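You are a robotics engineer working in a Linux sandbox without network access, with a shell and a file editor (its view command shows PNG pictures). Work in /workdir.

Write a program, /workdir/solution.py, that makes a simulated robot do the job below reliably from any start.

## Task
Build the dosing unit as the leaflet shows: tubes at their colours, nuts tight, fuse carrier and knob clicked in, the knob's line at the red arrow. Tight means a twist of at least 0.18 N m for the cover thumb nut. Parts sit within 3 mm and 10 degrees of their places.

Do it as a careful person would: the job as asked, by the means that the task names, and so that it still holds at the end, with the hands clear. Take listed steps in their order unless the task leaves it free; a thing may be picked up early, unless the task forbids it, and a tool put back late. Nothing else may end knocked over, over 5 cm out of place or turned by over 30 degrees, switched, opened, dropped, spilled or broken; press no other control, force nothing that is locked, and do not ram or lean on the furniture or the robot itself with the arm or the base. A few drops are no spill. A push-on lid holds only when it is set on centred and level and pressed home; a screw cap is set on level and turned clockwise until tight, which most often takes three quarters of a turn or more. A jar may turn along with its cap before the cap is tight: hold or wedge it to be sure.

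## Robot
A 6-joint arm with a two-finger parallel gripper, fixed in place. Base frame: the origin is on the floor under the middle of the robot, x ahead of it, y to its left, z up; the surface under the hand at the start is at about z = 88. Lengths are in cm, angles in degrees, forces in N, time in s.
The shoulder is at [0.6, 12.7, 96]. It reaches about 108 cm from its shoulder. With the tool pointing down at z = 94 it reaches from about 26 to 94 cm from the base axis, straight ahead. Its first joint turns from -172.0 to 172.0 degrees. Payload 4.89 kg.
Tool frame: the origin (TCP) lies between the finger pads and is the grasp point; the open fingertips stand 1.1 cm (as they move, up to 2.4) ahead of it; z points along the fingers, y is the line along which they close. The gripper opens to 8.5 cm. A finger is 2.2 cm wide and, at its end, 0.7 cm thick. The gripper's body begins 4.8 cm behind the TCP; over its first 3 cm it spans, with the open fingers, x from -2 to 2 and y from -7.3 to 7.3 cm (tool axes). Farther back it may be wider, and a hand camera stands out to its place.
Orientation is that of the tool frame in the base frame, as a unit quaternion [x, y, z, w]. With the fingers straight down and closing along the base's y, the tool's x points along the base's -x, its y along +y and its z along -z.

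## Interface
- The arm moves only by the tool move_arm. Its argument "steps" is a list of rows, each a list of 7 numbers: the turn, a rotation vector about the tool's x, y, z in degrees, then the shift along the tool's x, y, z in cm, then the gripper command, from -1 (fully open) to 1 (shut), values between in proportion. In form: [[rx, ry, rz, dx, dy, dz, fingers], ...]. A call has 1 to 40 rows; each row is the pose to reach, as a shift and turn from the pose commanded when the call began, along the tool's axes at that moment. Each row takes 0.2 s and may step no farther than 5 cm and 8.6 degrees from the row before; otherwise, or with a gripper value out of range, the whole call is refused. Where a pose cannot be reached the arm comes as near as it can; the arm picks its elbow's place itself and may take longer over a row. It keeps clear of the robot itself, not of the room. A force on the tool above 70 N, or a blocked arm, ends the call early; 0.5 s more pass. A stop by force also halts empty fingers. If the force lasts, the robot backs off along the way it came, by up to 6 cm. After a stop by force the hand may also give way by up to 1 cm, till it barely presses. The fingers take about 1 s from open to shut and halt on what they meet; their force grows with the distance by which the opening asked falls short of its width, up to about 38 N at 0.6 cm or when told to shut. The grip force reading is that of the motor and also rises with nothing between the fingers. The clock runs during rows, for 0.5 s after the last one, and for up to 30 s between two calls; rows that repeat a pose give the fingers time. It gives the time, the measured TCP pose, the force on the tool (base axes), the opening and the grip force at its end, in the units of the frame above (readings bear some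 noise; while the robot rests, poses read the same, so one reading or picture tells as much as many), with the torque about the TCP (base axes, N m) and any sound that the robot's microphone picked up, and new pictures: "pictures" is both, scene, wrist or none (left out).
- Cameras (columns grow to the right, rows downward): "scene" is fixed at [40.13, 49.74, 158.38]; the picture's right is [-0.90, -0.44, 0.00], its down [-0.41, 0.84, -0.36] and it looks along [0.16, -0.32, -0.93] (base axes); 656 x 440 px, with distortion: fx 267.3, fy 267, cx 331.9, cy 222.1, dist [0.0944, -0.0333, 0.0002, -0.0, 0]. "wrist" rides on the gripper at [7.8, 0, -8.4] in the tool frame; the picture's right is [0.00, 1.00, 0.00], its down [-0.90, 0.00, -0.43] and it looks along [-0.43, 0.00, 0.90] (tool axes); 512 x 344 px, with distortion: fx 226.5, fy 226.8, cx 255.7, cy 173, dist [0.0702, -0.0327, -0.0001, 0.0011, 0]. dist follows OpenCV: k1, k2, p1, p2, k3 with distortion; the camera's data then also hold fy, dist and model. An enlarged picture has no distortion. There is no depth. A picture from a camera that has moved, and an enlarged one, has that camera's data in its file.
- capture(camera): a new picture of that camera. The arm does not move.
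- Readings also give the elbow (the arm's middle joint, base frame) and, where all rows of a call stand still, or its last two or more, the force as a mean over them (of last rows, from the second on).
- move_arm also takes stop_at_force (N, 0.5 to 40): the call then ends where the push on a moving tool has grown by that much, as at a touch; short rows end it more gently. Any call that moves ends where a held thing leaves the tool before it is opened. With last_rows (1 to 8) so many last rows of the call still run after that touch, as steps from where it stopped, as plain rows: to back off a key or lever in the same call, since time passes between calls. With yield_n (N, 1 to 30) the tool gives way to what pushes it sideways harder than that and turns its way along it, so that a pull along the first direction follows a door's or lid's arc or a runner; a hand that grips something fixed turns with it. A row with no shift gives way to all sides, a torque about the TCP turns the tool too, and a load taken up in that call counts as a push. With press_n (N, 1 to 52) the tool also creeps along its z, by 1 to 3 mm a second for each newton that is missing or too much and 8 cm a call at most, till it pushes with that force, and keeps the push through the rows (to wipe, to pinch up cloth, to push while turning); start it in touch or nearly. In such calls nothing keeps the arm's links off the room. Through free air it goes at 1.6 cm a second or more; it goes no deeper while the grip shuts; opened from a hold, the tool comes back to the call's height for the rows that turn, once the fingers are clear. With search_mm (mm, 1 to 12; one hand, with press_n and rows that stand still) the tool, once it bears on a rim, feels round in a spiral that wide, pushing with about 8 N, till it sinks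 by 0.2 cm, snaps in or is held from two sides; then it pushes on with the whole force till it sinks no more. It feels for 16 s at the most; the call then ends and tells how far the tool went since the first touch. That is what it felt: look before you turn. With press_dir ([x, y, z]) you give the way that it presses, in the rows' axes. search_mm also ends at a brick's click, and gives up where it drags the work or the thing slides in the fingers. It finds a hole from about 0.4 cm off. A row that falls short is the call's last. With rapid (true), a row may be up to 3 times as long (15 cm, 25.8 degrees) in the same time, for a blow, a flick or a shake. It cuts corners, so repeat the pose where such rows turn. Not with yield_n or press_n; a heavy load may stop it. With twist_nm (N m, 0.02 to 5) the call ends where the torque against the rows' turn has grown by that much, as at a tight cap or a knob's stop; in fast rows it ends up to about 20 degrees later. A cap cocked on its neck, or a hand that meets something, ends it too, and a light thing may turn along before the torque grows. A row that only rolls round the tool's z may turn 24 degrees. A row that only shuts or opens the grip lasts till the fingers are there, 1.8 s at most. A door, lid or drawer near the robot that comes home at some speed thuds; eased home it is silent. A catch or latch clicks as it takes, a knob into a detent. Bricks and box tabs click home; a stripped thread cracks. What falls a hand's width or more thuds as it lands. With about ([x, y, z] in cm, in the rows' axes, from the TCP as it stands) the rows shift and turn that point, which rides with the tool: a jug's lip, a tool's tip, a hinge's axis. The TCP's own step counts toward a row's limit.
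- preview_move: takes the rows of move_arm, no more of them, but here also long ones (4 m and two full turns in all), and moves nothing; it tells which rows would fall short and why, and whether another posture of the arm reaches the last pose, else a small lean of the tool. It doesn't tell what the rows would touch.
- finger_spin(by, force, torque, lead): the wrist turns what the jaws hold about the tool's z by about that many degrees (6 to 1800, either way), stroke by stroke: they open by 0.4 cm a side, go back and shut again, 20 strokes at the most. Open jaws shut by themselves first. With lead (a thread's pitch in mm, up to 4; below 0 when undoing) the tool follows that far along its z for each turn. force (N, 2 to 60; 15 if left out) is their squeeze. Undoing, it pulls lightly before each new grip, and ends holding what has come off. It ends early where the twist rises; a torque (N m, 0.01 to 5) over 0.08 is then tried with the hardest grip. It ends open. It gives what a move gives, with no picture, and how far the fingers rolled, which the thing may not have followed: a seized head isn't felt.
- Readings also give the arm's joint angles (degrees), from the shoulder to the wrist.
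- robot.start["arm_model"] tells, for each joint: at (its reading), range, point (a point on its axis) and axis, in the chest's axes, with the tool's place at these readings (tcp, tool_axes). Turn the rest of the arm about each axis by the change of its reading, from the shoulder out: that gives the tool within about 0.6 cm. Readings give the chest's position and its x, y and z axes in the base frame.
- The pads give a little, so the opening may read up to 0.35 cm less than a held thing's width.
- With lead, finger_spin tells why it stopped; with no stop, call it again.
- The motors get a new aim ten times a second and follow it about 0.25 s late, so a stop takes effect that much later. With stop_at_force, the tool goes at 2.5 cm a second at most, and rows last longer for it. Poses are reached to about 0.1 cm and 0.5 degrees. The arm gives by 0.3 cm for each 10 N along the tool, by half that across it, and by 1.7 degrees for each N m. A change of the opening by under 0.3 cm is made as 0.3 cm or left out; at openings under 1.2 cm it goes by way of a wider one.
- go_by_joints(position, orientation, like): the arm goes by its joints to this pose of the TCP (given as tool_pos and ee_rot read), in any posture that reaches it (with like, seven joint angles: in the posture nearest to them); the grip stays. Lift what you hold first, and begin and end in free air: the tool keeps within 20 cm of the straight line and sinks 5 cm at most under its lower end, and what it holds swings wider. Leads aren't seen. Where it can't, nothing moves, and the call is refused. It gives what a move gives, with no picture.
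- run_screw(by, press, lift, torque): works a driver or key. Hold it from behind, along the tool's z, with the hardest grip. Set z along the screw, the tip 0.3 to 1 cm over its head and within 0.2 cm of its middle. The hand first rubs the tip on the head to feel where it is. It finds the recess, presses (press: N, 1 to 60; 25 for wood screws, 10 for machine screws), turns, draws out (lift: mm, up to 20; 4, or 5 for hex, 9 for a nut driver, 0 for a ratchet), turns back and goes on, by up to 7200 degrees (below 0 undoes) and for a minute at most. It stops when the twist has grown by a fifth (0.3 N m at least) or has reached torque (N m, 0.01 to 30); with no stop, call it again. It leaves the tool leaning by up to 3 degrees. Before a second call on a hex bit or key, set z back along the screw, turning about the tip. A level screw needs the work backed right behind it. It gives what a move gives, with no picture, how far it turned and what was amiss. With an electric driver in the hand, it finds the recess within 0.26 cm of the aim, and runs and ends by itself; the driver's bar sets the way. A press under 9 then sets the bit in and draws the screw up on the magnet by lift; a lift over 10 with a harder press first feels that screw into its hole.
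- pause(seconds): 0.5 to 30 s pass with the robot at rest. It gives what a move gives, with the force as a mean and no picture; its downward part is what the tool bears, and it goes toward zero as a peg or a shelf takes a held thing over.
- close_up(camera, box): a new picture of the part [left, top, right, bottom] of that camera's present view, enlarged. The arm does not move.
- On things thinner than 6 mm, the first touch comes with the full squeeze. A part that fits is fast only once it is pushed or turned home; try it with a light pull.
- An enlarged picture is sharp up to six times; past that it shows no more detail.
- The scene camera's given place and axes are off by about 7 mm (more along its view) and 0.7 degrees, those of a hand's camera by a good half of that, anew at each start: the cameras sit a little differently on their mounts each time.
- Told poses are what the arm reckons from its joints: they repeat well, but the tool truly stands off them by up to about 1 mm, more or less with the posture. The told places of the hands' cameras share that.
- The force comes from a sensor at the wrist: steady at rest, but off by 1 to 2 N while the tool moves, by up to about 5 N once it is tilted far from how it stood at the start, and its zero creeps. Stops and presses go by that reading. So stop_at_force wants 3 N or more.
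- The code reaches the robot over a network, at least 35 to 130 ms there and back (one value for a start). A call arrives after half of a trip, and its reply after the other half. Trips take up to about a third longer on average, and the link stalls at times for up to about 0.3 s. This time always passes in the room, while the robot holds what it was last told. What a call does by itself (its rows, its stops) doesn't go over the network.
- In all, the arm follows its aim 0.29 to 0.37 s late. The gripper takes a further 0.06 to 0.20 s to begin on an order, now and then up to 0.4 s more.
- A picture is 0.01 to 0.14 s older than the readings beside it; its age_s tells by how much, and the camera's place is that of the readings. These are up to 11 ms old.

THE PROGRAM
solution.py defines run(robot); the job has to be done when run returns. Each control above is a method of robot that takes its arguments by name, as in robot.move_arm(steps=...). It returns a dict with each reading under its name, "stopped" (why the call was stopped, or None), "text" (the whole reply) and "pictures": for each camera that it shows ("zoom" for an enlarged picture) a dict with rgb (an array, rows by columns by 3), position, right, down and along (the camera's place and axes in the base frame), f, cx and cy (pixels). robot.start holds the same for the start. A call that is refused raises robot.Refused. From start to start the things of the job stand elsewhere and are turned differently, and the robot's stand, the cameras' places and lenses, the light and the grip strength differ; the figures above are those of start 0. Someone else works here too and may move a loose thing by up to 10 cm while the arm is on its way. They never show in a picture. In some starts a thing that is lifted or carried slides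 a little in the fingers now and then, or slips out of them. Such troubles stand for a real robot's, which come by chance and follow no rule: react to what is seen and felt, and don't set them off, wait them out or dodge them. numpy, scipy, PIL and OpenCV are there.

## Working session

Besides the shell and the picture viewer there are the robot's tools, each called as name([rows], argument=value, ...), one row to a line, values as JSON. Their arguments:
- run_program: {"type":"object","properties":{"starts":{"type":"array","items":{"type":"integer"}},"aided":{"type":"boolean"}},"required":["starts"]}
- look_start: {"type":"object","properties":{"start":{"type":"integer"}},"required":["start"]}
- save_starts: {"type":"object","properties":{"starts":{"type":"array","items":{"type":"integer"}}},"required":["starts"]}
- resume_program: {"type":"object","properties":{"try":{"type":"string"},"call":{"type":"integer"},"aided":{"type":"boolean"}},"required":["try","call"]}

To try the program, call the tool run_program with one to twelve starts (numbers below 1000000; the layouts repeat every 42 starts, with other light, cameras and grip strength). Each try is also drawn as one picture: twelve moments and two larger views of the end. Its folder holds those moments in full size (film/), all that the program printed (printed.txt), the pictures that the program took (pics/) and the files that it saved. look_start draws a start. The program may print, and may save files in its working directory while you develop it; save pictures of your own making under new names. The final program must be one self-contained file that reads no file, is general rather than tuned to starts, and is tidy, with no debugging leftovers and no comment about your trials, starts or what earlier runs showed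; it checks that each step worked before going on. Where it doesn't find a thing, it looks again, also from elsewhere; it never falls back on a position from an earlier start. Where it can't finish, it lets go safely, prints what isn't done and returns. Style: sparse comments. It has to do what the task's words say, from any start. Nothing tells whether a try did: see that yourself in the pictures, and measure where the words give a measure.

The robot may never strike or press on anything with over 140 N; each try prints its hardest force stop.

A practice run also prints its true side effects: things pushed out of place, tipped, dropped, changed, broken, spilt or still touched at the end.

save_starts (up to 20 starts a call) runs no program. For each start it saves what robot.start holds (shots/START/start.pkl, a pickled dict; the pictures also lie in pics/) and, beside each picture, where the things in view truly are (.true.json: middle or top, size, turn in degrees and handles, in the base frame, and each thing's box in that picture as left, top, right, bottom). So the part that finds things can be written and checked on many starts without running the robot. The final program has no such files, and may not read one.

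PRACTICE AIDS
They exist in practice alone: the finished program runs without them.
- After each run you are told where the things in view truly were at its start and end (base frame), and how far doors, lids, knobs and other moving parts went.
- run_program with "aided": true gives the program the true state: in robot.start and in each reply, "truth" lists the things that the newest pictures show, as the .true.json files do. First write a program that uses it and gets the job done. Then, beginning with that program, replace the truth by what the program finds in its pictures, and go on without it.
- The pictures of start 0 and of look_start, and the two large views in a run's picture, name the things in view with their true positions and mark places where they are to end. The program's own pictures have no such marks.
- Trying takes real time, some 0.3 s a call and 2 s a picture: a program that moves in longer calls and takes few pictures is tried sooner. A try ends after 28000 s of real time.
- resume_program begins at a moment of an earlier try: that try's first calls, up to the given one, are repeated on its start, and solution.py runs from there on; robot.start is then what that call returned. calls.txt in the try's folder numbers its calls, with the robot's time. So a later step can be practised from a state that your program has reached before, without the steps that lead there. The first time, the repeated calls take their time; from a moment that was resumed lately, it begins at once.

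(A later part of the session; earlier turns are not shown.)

```bash
cd /workdir && cat src/g_job.py
```

```text
# ---------------------------------------------------------------- the job

SURFACE, LIKELY = 88.0, 0.55
STATIONS = [(7, -14), (7, 12), (7, 36), (-12, 32), (-28, 30), (-28, 0), (-28, -30), (-12, -32), (7, -38)]

# From how far above and in front a part comes down, how proud it may then stand, and the turns at which it fits.
Fitting = collections.namedtuple('Fitting', 'rise front proud turns')
FITTINGS = {'rotor': Fitting(3.8, 0, 0.3, (0, 180)), 'roller': Fitting(2.4, 0, 0.35, AROUND),
            'tube': Fitting(2.8, 0.1, 0.3, [0]), 'cover': Fitting(2.2, 0, 0.3, [0]),
            'nut': Fitting(1.9, 0, 0.8, range(0, 360, 20)), 'knob': Fitting(2.0, 0, 0.8, [0]),
            'fuse': Fitting(1.9, 0, 0.95, AROUND)}


class Mishap(Exception):
    """An attempt went wrong, and another may work."""


class Stuck(Exception):
    """A step can't be done."""


class Job:
    def __init__(self, robot):
        self.arm, self.finder = Arm(robot), None
        self.loose, self.fitted, self.failed, self.vacant = [], [], [], []
        self.held = None
        self.last_seen = np.zeros(3)

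    # ------------------------------------------------------------ looking

    def find_unit(self):
        """Returns the unit's rough pose and a view of all of it."""
        arm, height = self.arm, SURFACE - TABLE
        for aside in (0, -35, 35, 0):
            score, guess = max((spot_unit(view, height) for view in (arm.overview(), arm.look())), key=lambda f: f[0])
            if score > 0.5:
                arm.move(guess @ down((-7, 0, 15), 0), rest=1)
                view = arm.look()
                guess = spot_unit(view, height)[1]
                guesses = [guess @ turn('z', yaw) @ shift(z=z) for yaw, z in grid(span(3, 1), span(1, 0.5))]
                for _, guess in scan(UNIT, guesses, view, 1.5, 0.25)[:1]:
                    guess = fit(UNIT, guess, view, [1, 1, 1, 0.5, 0.5, 2], 0.6)
                if view.support(UNIT, guess) > 0.35:
                    return guess, view
            arm.move(down((55, aside, SURFACE + 35), 0), rest=1)
        raise Stuck('the unit is not in sight')

    def study_unit(self):
        """Takes the unit's frame for all later poses, and returns the labels' colours and the arrow's heading."""
        arm, (guess, view) = self.arm, self.find_unit()
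        white = np.median(view.colours(apply(guess, grid([-10.3, -9.3], [-15, -12, -9, -2, 0, 2, 9, 12, 15], [0]))), (0, 1))
        labels = [view.colours(apply(guess, grid(LABEL + span(0.6, 0.3), y + span(3, 0.2), [0]))) / white for y in PUMPS]
        colours = max(itertools.permutations(TUBE_COLOURS),
                      key=lambda names: sum(tinted(label, TUBE_COLOURS[name]).sum() for label, name in zip(labels, names)))
        guess, views = shift(*guess[:3, 3]) @ turn('z', heading(guess[:, 0])), []
        for at, yaw, lean in (((-3, 5, 11), -70, 25), ((-2, 0, 10), 0, -15), ((-3, -5, 11), 70, 25), ((-1, 0, 11), 0, 20)):
            arm.move(guess @ down(at, yaw, lean), rest=2)
            views += [arm.look(apply(guess, (-4, y, 0)), 7) for y in (-6, 6)]
        self.finder, (arm.origin, arm.mount) = Finder(white), fit_mount(guess, views)
        knob, dial = np.array([*KNOB_AT, 0]), arc(0, 0, 0, 1.85, 0.03)[:, :3]
        redness = self.look(knob, 3).colours(knob + dial)[0] / white @ [1, -1, 0]
        return colours, heading(dial[redness > 0.5 * redness.max()].sum(0))

    def look(self, point, radius):
        near = [part.model for part in self.fitted if norm(part.at - point) < 9]
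        return self.arm.look(point, radius, [(UNIT, np.eye(4)), *near])

    def known(self, kind):
        """The loose parts of this kind, or else the likeliest of the doubtful ones."""
        parts = sorted((part for part in self.loose if part.kind is kind), key=lambda part: -part.support)
        return [part for part in parts if part.sure] or parts[:1]

    def missing(self, kind):
        return sum(part.kind is kind and part.sure for part in self.loose + self.fitted) < kind.count

    def inspect(self, kind, lead, astray=False, guesses=()):
        """Takes a close look at a lead and notes the part, if it is there."""
        view = self.look(lead, 9.5 if kind.solids is TUBE and astray else kind.zoom)
        part = self.finder.examine(kind, view, lead, astray)
        if astray and part.support < 0.87:
            relief = self.relief(*(other for other in self.loose if other.kind is kind and other.covers(lead)))
            other = self.finder.examine_anyhow(kind, view, lead, relief, guesses)
            part = other if other.support > part.support + 0.08 else part
        part.support -= 0.04 * sum(norm(place - part.at) < 1.5 for place in self.vacant)
        if part.support < LIKELY or any(other.kind is kind and norm(other.at - part.at) < 1 for other in self.fitted):
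            return None
        part.astray = astray
        self.loose = [other for other in self.loose if other.kind is not kind or not part.covers(other.at)] + [part]
        return part

    def glance(self, astray=None):
        """Notes the missing parts that show from here. The kind `astray` is sought in any place and pose."""
        view, relief = self.arm.look(blockers=[(UNIT, np.eye(4))]), self.relief(*self.loose)
        for kind in filter(self.missing, KINDS.values()):
            alike = [part for part in self.loose + self.fitted if part.kind is kind and part.sure]
            for pixel in self.finder.leads(kind, view, alike, kind is astray):
                lead = relief.behind(view, pixel, kind.middle[2])
                if kind.grey and any(part.sure and part.covers(lead) and (part.kind is kind or not part.kind.flat)
                                     for part in self.loose + alike):
                    continue
                on_bench = lead[0] < (21 if lead[1] > -5 else 30) and abs(lead[1]) < 58
                if self.missing(kind) and on_bench and view.sees(lead[None])[0] and (kind is astray or lead[2] < -1):
                    self.inspect(kind, lead, kind is astray)

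    def survey(self, enough, astray=None):
        """Looks from over the place last seen and then from all over the bench, until it has seen enough."""
        for yaw in (0, 90, -90) if astray else (0,):
            pose = down((*np.minimum(self.last_seen[:2], (15, 45)), 12), yaw)
            stations = [pose] + [down((*at, 12), yaw) @ shift(x=-LENS[0]) for at in STATIONS]
            stations += [down((0, y, 12), yaw) for y in (-10, 10) if astray]
            while stations and not enough():
                near = self.last_seen if astray else pose[:3, 3]
                pose = stations.pop(np.argmin([norm(station[:3, 3] - near) for station in stations]))
                while posture(pose, self.arm.shoulder)[0] < 1.5:
                    pose = shift(*unit(self.arm.shoulder - pose[:3, 3])[:2] / 2) @ pose
                with contextlib.suppress(Mishap):
                    self.travel(pose, OPEN)
                self.glance(astray)

    def unit_error(self, view, place):
        """How far the unit seems to stand off in this view, about this place."""
        return fit(UNIT, np.eye(4), view, [0.1, 0.1, 0.01, 0.01, 0.01, 0.03], 0.15, place)

    # ------------------------------------------------------------ handling

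    def relief(self, *without):
        return Relief([part for part in self.loose + self.fitted if part not in without], self.arm.shoulder, self.failed)

    def move(self, *goals, **options):
        """A move that notices the loss of the part in the hand."""
        free = self.arm.move(*goals, **options)
        if self.held and (self.arm.width < 0.25 or 'left the tool' in self.arm.reply['text']):
            self.held, self.last_seen = None, self.arm.pose[:3, 3]
            raise Mishap('it left the fingers')
        return free

    def travel(self, goal, width=None):
        """Goes up and across, then feels its way down."""
        load = fingers(self.arm.width)
        load = np.vstack([load, apply(self.held.pose, self.held.kind.sparse) if self.held else fingers(width)])
        path = self.relief().route(self.arm.pose, goal, load)
        free = self.move(*path, width=width, rest=1)
        if free and not within(path[-1], goal, 0.01, 0.1):
            free = self.move(goal, rest=1, stop_at_force=10)
        if not free:
            self.failed.append(goal)
            raise Mishap('the arm was stopped on its way')

    def choose(self, parts, seats):
        on_unit = [part for part in parts if part.at[2] > -1]
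        return plan_move([(self.relief(part), part) for part in on_unit or parts], seats, self.arm.pose)

    def drag(self, part):
        """Draws a part that can't be gripped towards the open, with the shut fingertips on its top."""
        plan = plan_drag(self.relief(part), part)
        self.loose.remove(part)
        self.last_seen = part.at
        if plan is None:
            self.vacant.append(part.at)
            return
        pose, way = plan
        self.travel(shift(z=STANDOFF) @ pose, 0)
        self.arm.move(shift(z=-0.6) @ pose, step=0.2, stop_at_force=3)
        self.arm.move(shift(*way) @ self.arm.pose, step=0.3, stop_at_force=10)

    def approach(self, kind, seats):
        """Goes over a part of this kind and returns a plan made from a fresh look at it."""
        parts = self.known(kind)
        if not parts:
            raise Stuck(f'no {kind.name} is in sight')
        for looks in range(5):
            plan = self.choose(parts, seats)
            if plan is NO_PLAN:
                self.drag(max(parts, key=lambda part: part.at[2]))
                raise Mishap('there was no room to take it')
            above = backed(plan.part.pose @ plan.grip, STANDOFF)
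            if looks and within(self.arm.pose, above, 1.2, 22):
                return plan
            widest = min(plan.width + (5 if kind.flat else 3), OPEN)
            self.travel(above, self.relief().opening(above, plan.opening, widest))
            if looks == 4:
                return plan
            self.loose.remove(plan.part)
            self.last_seen = plan.part.at
            parts = [self.inspect(kind, plan.part.at, plan.part.astray, [plan.part.pose])]
            if parts == [None]:
                self.vacant.append(plan.part.at)
                raise Mishap('it is no longer there')

    def grasp(self, plan):
        arm, pose = self.arm, plan.part.pose @ plan.grip
        self.failed.append(pose)
        arm.move(backed(pose, STANDOFF), width=plan.opening, rest=3, stop_at_force=10)
        if not arm.move(pose, stop_at_force=8) and not within(arm.pose, pose, 0.3, 5):
            raise Mishap('the fingers met something')
        arm.move(width=0, rest=2)
        if abs(arm.width - plan.width) > 0.35:
            raise Mishap('the fingers did not close on it')
        self.failed.pop()
        self.loose.remove(plan.part)
        self.held = Part(plan.part.kind, inv(arm.pose) @ plan.part.pose)
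        if not self.move(shift(z=STANDOFF) @ pose, step=1.5):
            raise Mishap('it did not come up')

    def release(self):
        arm, self.held = self.arm, None
        arm.move(width=min(arm.width + RELEASE_GAP, OPEN), rest=2)
        arm.move(backed(arm.pose, np.clip(12 - arm.pose[2, 3], 0, STANDOFF)), step=1.5)

    def measure_hold(self):
        """Sees how the part now lies between the pads, and returns the view."""
        arm, kind = self.arm, self.held.kind
        pads, expected = arm.pose @ shift(z=fingertip(arm.width) - 0.6), arm.pose @ self.held.pose
        view = self.look(apply(expected, (0, 0, 0.5)), kind.zoom)
        turns = span(8, 4) if kind.name in ('nut', 'knob') else [0]
        swung = [pads @ turn('y', a) @ inv(pads) @ expected @ turn('z', b) for a in span(36, 3 if kind.flat else 6) for b in turns]
        guesses = [expected] + distinct(scan(kind.solids, swung, view, 1.2, 0.12, pads[:3, ::2].T), 1)
        for _, pose in scan(kind.solids, [expected @ turn('z', b) for b in turns], view, 0.18, 0.06, pads[:3, :2].T)[:1]:
            guesses[0] = pose
        poses = [fit(kind.solids, guess, view, [0.15, 0.03, 0.15, 0.5, 3, 3], frame=pads) for guess in guesses]
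        if abs((inv(arm.pose) @ poses[0])[2, 3] - self.held.pose[2, 3]) < 0.12 and not kind.flat:
            poses[0] = fit(kind.solids, guesses[0], view, [0.15, 0.03, 0.003, 0.5, 3, 3], frame=pads)
        supports = [view.support(kind.solids, pose) for pose in poses]
        best = -1 if supports[-1] > supports[0] + 0.08 else 0
        self.held = Part(kind, inv(arm.pose) @ poses[best], supports[best])
        view.blockers.append((kind.solids, poses[best]))
        return view

    def hover(self, goal):
        """Brings the part to a goal in free air and returns a view from there."""
        for _ in range(3):
            self.travel(goal @ inv(self.held.pose))
            view = self.measure_hold()
            if within(self.arm.pose @ self.held.pose, goal, 0.3, 4):
                break
        return view

    def lower(self, goal, rise, force, front=0.0):
        """Lowers the part until it bears, and tells how far above the goal that is."""
        pose = goal @ inv(self.held.pose)
        self.move(shift(-front, 0, rise) @ pose)
        way = [(-front, 0, 0.55 * rise), (0, 0, 0.35 * rise), (0, 0, -0.2 - 0.035 * force)]
        self.move(*(shift(*at) @ pose for at in way), step=0.3, stop_at_force=force)
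        return self.arm.pose[2, 3] - pose[2, 3]

    def set_down(self, goal):
        """Puts the part down; a flat one that is stood aslant tips upright, and has to be found again."""
        part = Part(self.held.kind, goal)
        self.hover(shift(z=1.5) @ goal)
        self.lower(goal, 1.5, 4)
        self.release()
        part.astray, self.last_seen = True, part.at
        if not (part.kind.flat and 20 < tilt(goal) < 90):
            self.loose.append(part)

    def recover(self):
        """Frees the hand after a mishap; a part that it still holds is put on a free spot."""
        with contextlib.suppress(Mishap):
            if self.held:
                relief, part = self.relief(), Part(self.held.kind, self.arm.pose @ self.held.pose)
                goals = np.array([goal for rests in resting_ways(part) for goal in set_downs(relief, part, rests)])
                costs = relief.cost(shift(z=1) @ goals.reshape(-1, 4, 4) @ inv(self.held.pose), self.arm.width)
                if np.isfinite(costs).any():
                    return self.set_down(goals[costs.argmin()])
        if self.held:
            self.arm.move(shift(z=TABLE - self.arm.pose[2, 3]) @ self.arm.pose, step=0.5, stop_at_force=4)
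        self.release()

    # ------------------------------------------------------------ assembling

    def insert(self, seat, fitting):
        """Lowers the part on to its seat, and returns the seat as it was seen from close by."""
        for force in (6, 8, 10, 12):
            seen = self.unit_error(self.hover(shift(z=fitting.rise) @ seat), seat) @ seat
            if self.held.support < 0.4:
                raise Mishap('it lies badly in the fingers')
            if self.lower(seen, fitting.rise, force, fitting.front) < fitting.proud:
                return seen
            self.move(shift(z=fitting.rise) @ seat @ inv(self.held.pose), step=1)
        raise Mishap('it did not go on')

    def tighten(self, seat):
        """Runs the nut down in long strokes, then turns it on in small steps while reading the twist."""
        arm, self.held = self.arm, None
        for _ in range(12):
            height = max(arm.pose[2, 3], seat[2, 3] + fingertip(2.5) + 0.3)
            arm.move(width=3.4)
            arm.move(down((*seat[:2, 3], height), heading(arm.pose[:, 1]) - 90))
            arm.spin(-ROLL_LIMIT - arm.roll, 3.4)
            free = arm.spin(2 * ROLL_LIMIT, 0, lead=0.1, twist_nm=0.08)
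            if arm.width < 2:
                raise Mishap('it came off the stud')
            if not free:
                break
        arm.spin(min(-arm.roll, 0), 3.4)
        zero, twists = np.mean([arm.twist() for _ in range(4)]), []
        while len(twists) < 40 and sum(twists[-2:]) < 0.5:
            arm.spin(3, 0, step=2)
            twists.append(abs(arm.reply['wrist_torque'][2] - zero))
        self.release()
        if 'crack' in arm.heard:
            raise Stuck('a thread is stripped')
        if sorted(twists)[-2:][0] < 0.2:
            raise Stuck('a nut did not come tight')

    def click(self, kind, seat):
        """Presses the part home, first as it is held and then with the shut fingertips."""
        arm = self.arm
        if 'snap' not in arm.heard:
            self.move(shift(z=-0.7) @ seat @ inv(self.held.pose), step=0.15, stop_at_force=18)
        self.release()
        for force in (30, 40):
            if 'snap' not in arm.heard:
                pose = down(apply(seat, (0, 0, kind.height + fingertip(0))), heading(arm.pose[:, 1]) - 90)
                arm.move(shift(z=2.5) @ pose, width=0, rest=3)
                arm.move(shift(z=-1.5) @ pose, step=0.2, stop_at_force=force)
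                if force == 40 and 'snap' not in arm.heard:
                    arm.move(rest=12, press_n=52)
                arm.move(shift(z=3) @ pose)
        if 'snap' not in arm.heard:
            raise Mishap('it did not click')

    def seated(self, kind, seat):
        """Looks at a part that was let go of on its seat, and notes it as fitted."""
        self.arm.move(width=OPEN)
        view = self.look(apply(seat, (0, 0, 1)), kind.zoom)
        turns = kind.looks if kind.name in ('nut', 'knob') else [0]
        spread = [0.1, 0.1, 0.2, 2, 2, 5] if kind.flat else [0.03, 0.03, 0.3, 1, 1, 5]
        guesses = distinct(scan(kind.solids, [seat @ turn('z', a) for a in turns], view, 1.8, 0.15, np.eye(3)[2:]), 1)
        poses = [fit(kind.solids, guess, view, spread) for guess in [seat] + guesses]
        pose = max(poses, key=lambda pose: view.support(kind.solids, pose))
        if view.support(kind.solids, pose) < 0.45:
            raise Mishap('it is not on its seat')
        view.blockers.append((kind.solids, pose))
        off = to_vector(inv(self.unit_error(view, seat) @ seat) @ pose)
        if norm(off[:3]) > 0.3 or norm(off[3:5]) > 6 or (abs(off[5]) > 9 and kind.name not in ('nut', 'roller', 'fuse')):
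            raise Mishap('it sits askew')
        self.fitted.append(Part(kind, seat @ turn('z', off[5])))
        return self.fitted[-1].pose

    def attempt(self, kind, seat):
        """Returns the pose of the fitted part, or None if it was only put where it is easier to take."""
        fitting = FITTINGS[kind.name.split()[-1]]
        plan = self.approach(kind, [seat @ turn('z', a) for a in fitting.turns])
        self.grasp(plan)
        if not within(plan.goal, seat, 1, 360):
            return self.set_down(plan.goal)
        self.arm.heard, self.last_seen = '', seat[:3, 3]
        seen = self.insert(plan.goal, fitting)
        if kind.name in ('knob', 'fuse'):
            self.click(kind, seen)
        elif kind.name == 'nut':
            self.tighten(seen)
        else:
            self.release()
        return self.seated(kind, plan.goal)

    def install(self, name, seat):
        kind, self.failed = KINDS[name], []
        self.survey(lambda: any(part.sure for part in self.known(kind)), kind)
        for _ in range(16):
            try:
                pose = self.attempt(kind, seat)
                if pose is not None:
                    return pose
            except Mishap as mishap:
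                print(f'{name}: {mishap}')
                self.recover()
            self.survey(lambda: not self.missing(kind), kind)
        raise Stuck(f'the {name} did not go on')

    def build(self):
        colours, arrow = self.study_unit()
        self.survey(lambda: not any(map(self.missing, KINDS.values())))
        rotors = [self.install('rotor', shift(0, y, 0.06)) for y in PUMPS]
        for rotor, x in itertools.product(rotors, (PIN, -PIN)):
            self.install('roller', shift(*apply(rotor, (x, 0, 0.35))))
        for colour, y in zip(colours, PUMPS):
            self.install(colour + ' tube', shift(0, y, 0.8))
        for y in PUMPS:
            self.install('cover', shift(0, y, 2.6))
        for y in PUMPS:
            self.install('nut', shift(STUD, y, 2.9))
        self.install('knob', shift(*KNOB_AT, 0.2) @ turn('z', arrow))
        self.install('fuse', shift(*FUSE_AT))

    def leave(self):
        """Lets go of anything held and lifts the open hand clear."""
        if self.finder:
            self.recover()
            with contextlib.suppress(Mishap):
                self.travel(down((-18, 0, 14), 0), OPEN)

    def undone(self):
        left = {name: kind.count - sum(part.kind is kind for part in self.fitted) for name, kind in KINDS.items()}
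        return ', '.join(f'{count} x {name}' for name, count in left.items() if count)


def run(robot):
    job = Job(robot)
    try:
        job.build()
        print('The dosing unit is built.')
    except (Stuck, robot.Refused) as reason:
        print(f'Not finished: {reason}. Not fitted: {job.undone()}.')
    job.leave()
```

```bash
cd /workdir && cat src/d_arm.py src/e_bench.py
```

```text
# ---------------------------------------------------------------- the arm

SHOULDER = (6.0, 0.0, 96.0)
OPEN, ROLL_LIMIT = 8.5, 168


def down(position, yaw, lean=0.0):
    """The tool pointing down, leaning towards `yaw`, which is where its camera looks."""
    return shift(*position) @ turn('z', yaw) @ turn('y', 180 - lean)


def backed(pose, distance):
    """This pose drawn back as steeply upward as the fingers allow."""
    return shift(*distance * unit((0, 0, 1) - pose[2, 1] * pose[:3, 1])) @ pose


def posture(poses, shoulder):
    """For tool poses: the arm's spare reach, its last joint's angle, and the middles of its wrist joints."""
    x, z = poses[..., :3, 0], poses[..., :3, 2]
    wrist = poses[..., :3, 3] - 24.2 * z
    out = wrist - shoulder
    swing = np.arctan2(out[..., 1], out[..., 0]) - np.arcsin(13.33 / np.maximum(norm(out[..., :2]), 14))
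    side = np.stack([-np.sin(swing), np.cos(swing), 0 * swing], -1)
    link = unit(np.cross(z, side))
    joints = np.stack([wrist, wrist - 10 * link, wrist - 10 * link - 13.33 * side], -2)
    roll = np.degrees(np.arctan2((np.cross(x, link) * z).sum(-1), -(link * x).sum(-1)))
    return 81.7 - norm(joints[..., 2, :] - shoulder), roll, joints


class Arm:
    """The robot, with all poses in the frame `origin`; `slack` leads from the tool's measured pose to its aim."""

    def __init__(self, robot):
        self.robot, self.reply, self.asked = robot, robot.start, OPEN
        self.origin, self.mount, self.slack, self.heard = np.eye(4), np.eye(4), np.eye(4), ''
        self.lens = View(robot.capture(camera='wrist')['pictures']['wrist'])
        self.camera = inv(self.pose) @ self.lens.camera

    @property
    def pose(self):
        axes = Rotation.from_quat(self.reply['ee_rot']).as_rotvec(degrees=True)
        return inv(self.origin) @ from_vector(np.r_[self.reply['tool_pos'], axes])

    @property
    def shoulder(self):
        return apply(inv(self.origin), SHOULDER)

    @property
    def width(self):
        return self.reply['gripper_width']

    @property
    def roll(self):
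        return self.reply['joint angles'][-1]

    def send(self, steps, width=None, **options):
        """Runs steps of shift and turn; tells whether nothing stopped them."""
        self.asked = self.asked if width is None else width
        command = float(np.clip(1 - 2 * self.asked / OPEN, -1, 1))
        aim = self.pose @ self.slack @ from_vector(steps[-1])
        self.reply = self.robot.move_arm(steps=[[*np.roll(step, 3).tolist(), command] for step in steps], **options)
        self.heard += ' '.join(line for line in self.reply['text'].splitlines() if line.startswith('heard'))
        arrived = not self.reply['stopped'] and within(self.pose, aim, 0.3, 2)
        self.slack = from_vector(0.8 * arrived * to_vector(inv(self.pose) @ aim))
        return not self.reply['stopped']

    def move(self, *goals, width=None, step=4.5, rest=0, **options):
        """Moves in straight lines through the goals; tells whether nothing stopped it."""
        path = [self.pose @ self.slack]
        for goal in goals or path[:]:
            v = to_vector(inv(path[-1]) @ goal)
            n = int(max(norm(v[:3]) / step, norm(v[3:]) / 8)) + 1
            path += [path[-1] @ from_vector(v * (k + 1) / n) for k in range(n)]
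        now, later, back = path[1:35], path[35:], inv(path[0])
        if not self.send([to_vector(back @ pose) for pose in now + now[-1:] * rest], width, **options):
            return False
        if not within(self.pose, now[-1], 2.5, 5):
            return False
        return not later or self.move(*later, step=step, rest=rest, **options)

    def spin(self, degrees, width, step=23, lead=0.0, **options):
        """Sets the opening, then rolls about the tool's axis, advancing by `lead` each turn."""
        angles = np.linspace(0, degrees, int(abs(degrees) / step) + 2)
        return self.send([[0, 0, lead * a / 360, 0, 0, a] for a in angles], width, **options)

    def twist(self):
        """The torque about the vertical, at rest."""
        self.reply = self.robot.pause(seconds=0.5)
        return self.reply['wrist_torque'][2]

    def look(self, point=None, radius=None, blockers=()):
        """A picture from the wrist, enlarged about a point if one is given."""
        size = self.lens.size
        box = 0, 0, *size
        if point is not None:
            self.lens.camera = self.pose @ self.camera @ self.mount
            depth = max(apply(inv(self.lens.camera), point)[2], 1)
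            half = size * np.clip(radius * self.lens.f / depth / size[1], 1 / 12, 1 / 2)
            middle = np.clip(self.lens.project(point), half, size - half)
            box = *(middle - half), *(middle + half)
        picture = self.robot.close_up(camera='wrist', box=[float(v) for v in box])['pictures']['zoom']
        return View(picture, self.origin, self.mount, [(hand(self.width), self.pose), *blockers])

    def overview(self):
        height, width = self.robot.start['pictures']['scene']['rgb'].shape[:2]
        return View(self.robot.close_up(camera='scene', box=[0, 0, width, height])['pictures']['zoom'], self.origin)
# ---------------------------------------------------------------- finding the parts


class Part:
    def __init__(self, kind, pose, support=1.0):
        self.kind, self.pose, self.support = kind, pose, support
        self.at, self.model, self.astray = apply(pose, kind.middle), (kind.solids, pose), False

    @property
    def sure(self):
        return self.support > (0.79 if self.kind.reversible else 0.6)

    def covers(self, point, margin=0.5):
        return norm((apply(self.pose, self.kind.sparse) - point)[:, :2]).min() < margin


def ground(points, margin=0.0):
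    xy = points[..., :2]
    over = [((xy > box.lo[:2] - margin) & (xy < box.hi[:2] + margin)).all(-1) for box in (CASE, BOARD)]
    return np.select(over, (0, MAT), TABLE)


def tippings(kind, pose):
    """How a flat part at this level pose may come to rest aslant, on an edge or on its own bumps."""
    points = apply(pose, kind.dense[::13])
    middle = points.mean(0)
    rows, poses = np.c_[(points - middle)[:, :2], np.ones(len(points))], []
    for margin, share in ((0, 0), (0, 0.5), (0.7, 0)):
        floor = ground(points, margin)
        weight = [*share * rows[floor == floor.min(), :2].mean(0), 1]
        a, b, rise = linprog(weight, -rows, points[:, 2] - floor, bounds=(None, None)).x
        slanted = from_vector(np.r_[middle + (0, 0, rise), np.degrees([b, -a, 0])]) @ shift(*-middle) @ pose
        if 0.02 < np.hypot(a, b) < 0.5 and not any(within(slanted, other, 0.1, 1) for other in poses):
            poses.append(slanted)
    return poses


def distinct(scored, count):
    poses = []
    for _, pose in scored:
        if len(poses) < count and not any(within(pose, other, 1, 30) for other in poses):
            poses.append(pose)
    return poses


def rectangles(dx, dy, step):
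    corners = np.c_[rectangle(0, 0, dx, dy), np.zeros(4)]
    return [loop(apply(turn('z', yaw), corners)[:, :2], 0, 0.2) for yaw in range(0, 180, step)]


class Finder:
    def __init__(self, white):
        self.white = white

    def tint(self, kind, view, point):
        """How much of the picture about this point has the kind's colour."""
        radius = (2.6 if kind.name == 'cover' else 0.55) * view.scale(point)
        ring = np.clip(view.project(point) + arc(0, 0, 0, radius, 1)[:, :2], 0, view.size - 1)
        return tinted(sample(view.smooth, ring[None]) / self.white, kind.colour).mean()

    def leads(self, kind, view, known, astray):
        """Pixels where a part of this kind may be, besides the known ones."""
        if not kind.grey:
            mask = np.uint8(tinted(view.smooth / self.white, kind.colour))
            for part in known:
                hull = cv2.convexHull(np.int32(np.clip(view.project(apply(part.pose, kind.sparse)), -999, 999)))
                cv2.polylines(cv2.fillConvexPoly(mask, hull, 0), [hull], True, 0, int(0.6 * view.scale(part.at)) + 1)
            _, _, stats, middles = cv2.connectedComponentsWithStats(mask)
            return [middle for middle, area in zip(middles[1:], stats[1:, cv2.CC_STAT_AREA])
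                    if area > (4 if kind.flat else 0.7) * view.scale(view.on_plane(middle, MAT)) ** 2]
        if kind.flat:
            shapes, rise, share = [(rectangles(4.7, 4.2, 4) + rectangles(4.5, 4, 4), 0.25)], 0.3, 0.6 if astray else 0.8
        else:
            shapes, rise, share = [([arc(0, 0, 0, kind.size, 0.1)], 0.25)], kind.height, 0.5
            shapes += [(rectangles(kind.size, kind.height / 2, 15), 0.36)] * astray
        points = [point for floor in ((MAT, 1.5) if astray else (MAT,)) for outlines, least in shapes
                  for point in spot_outlines(view, outlines, floor + rise, least) if self.tint(kind, view, point) > share]
        pixels = [view.project(point + (0, 0, kind.middle[2] - rise)) for point in points]
        return [pixel for k, pixel in enumerate(pixels) if all(norm(pixel - other) > 7 for other in pixels[:k])]

    def examine(self, kind, view, lead, astray):
        """The part resting on a level top that best explains the picture about a lead."""
        pixel, found = view.project(lead), []
        rests = [(kind.upright, kind.looks), (kind.lying, kind.side)]
        rests += [(kind.inverted, kind.looks)] * (astray and not kind.reversible)
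        for floor, (rest, yaws) in itertools.product([MAT, TABLE] + [0] * astray, rests):
            at = view.on_plane(pixel, floor + apply(rest, kind.middle)[2])
            if not len(yaws) or floor not in (ground(at, -1), ground(at, 1)):
                continue
            poses = [shift(*at[:2], floor) @ turn('z', yaw) @ rest for yaw in yaws]
            if kind.flat:
                found += self.fit_flat(kind, view, distinct(scan(kind.solids, poses, view, 1.5, 0.3), 4))
                continue
            for pose in distinct(scan(kind.solids, poses, view, 1.05), 2):
                pose = fit(kind.solids, pose, view, [0.3, 0.3, 0.02, 0.1, 0.1, 10], frame=pose @ inv(rest))
                if floor in (ground(apply(pose, kind.middle), margin) for margin in (-0.6, 0.6)):
                    found.append(pose)
        return self.likeliest(kind, view, found)

    def examine_anyhow(self, kind, view, lead, relief, guesses):
        """The same for a part that may lie tilted, upside down or on other things."""
        poses, scored = list(guesses), scan_all_turns(kind, view, lead)
        for low, high, count in ((0, 25, 3), (25, 120, 3), (120, 180, 2)):
            poses += distinct([found for found in scored if low <= tilt(found[1]) <= high], count)
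        for reach in (0.8, 0.5, 0.25) if kind.flat else (0.3, 0.2):
            poses = [fit(kind.solids, pose, view, [0.5, 0.5, 0.5, 8, 8, 8], reach, pose @ shift(*kind.middle)) for pose in poses]
        if kind.reversible:
            poses = [pose @ shift(z=kind.height) @ turn('x', 180) if tilt(pose) > 90 else pose for pose in poses]
        if len(kind.looks) == 1:
            poses = [pose @ turn('z', heading(pose[2]) - 90) for pose in poses]
        clouds = apply_each(np.array(poses), kind.sparse)
        return self.likeliest(kind, view, [pose for pose, points in zip(poses, clouds)
                                           if relief.bears(points) and view.sees(points).mean() > 0.6])

    def likeliest(self, kind, view, poses):
        """A part that is upside down, or a ring seen side on, shows fewer of its marks and has to fit better."""
        parts = [Part(kind, np.eye(4), 0)]
        for pose in poses:
            part, points = Part(kind, pose, view.support(kind.solids, pose)), apply(pose, kind.sparse)
            side_on = kind.reversible and abs(unit(view.eye - part.at) @ pose[:3, 2]) < 0.2
            part.support -= (0.04 if kind.solids is TUBE else 0.1) * (side_on or tilt(pose) > 120)
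            buried = np.any([box.contains(points + (0, 0, 0.4)) for box in (CASE, *EQUIPMENT)], 0).mean()
            if self.tint(kind, view, part.at) > 0.35 and buried < 0.25:
                parts.append(part)
        return max(parts, key=lambda part: part.support)

    @staticmethod
    def fit_flat(kind, view, level):
        poses = []
        for pose in level:
            for rest in [pose] + tippings(kind, pose):
                seen = view.on_plane(view.project(pose[:3, 3]), rest[2, 3])
                poses += [shift(*seen - rest[:3, 3]) @ rest @ turn('z', yaw) for yaw in (-3, 0, 3)]
        poses = distinct(scan(kind.solids, poses, view, 0.6, 0.2), 2) if poses else []
        for reach in (0.5, 0.25):
            poses = [fit(kind.solids, pose, view, [0.3, 0.3, 0.2, 2, 2, 3], reach) for pose in poses]
        return poses
```

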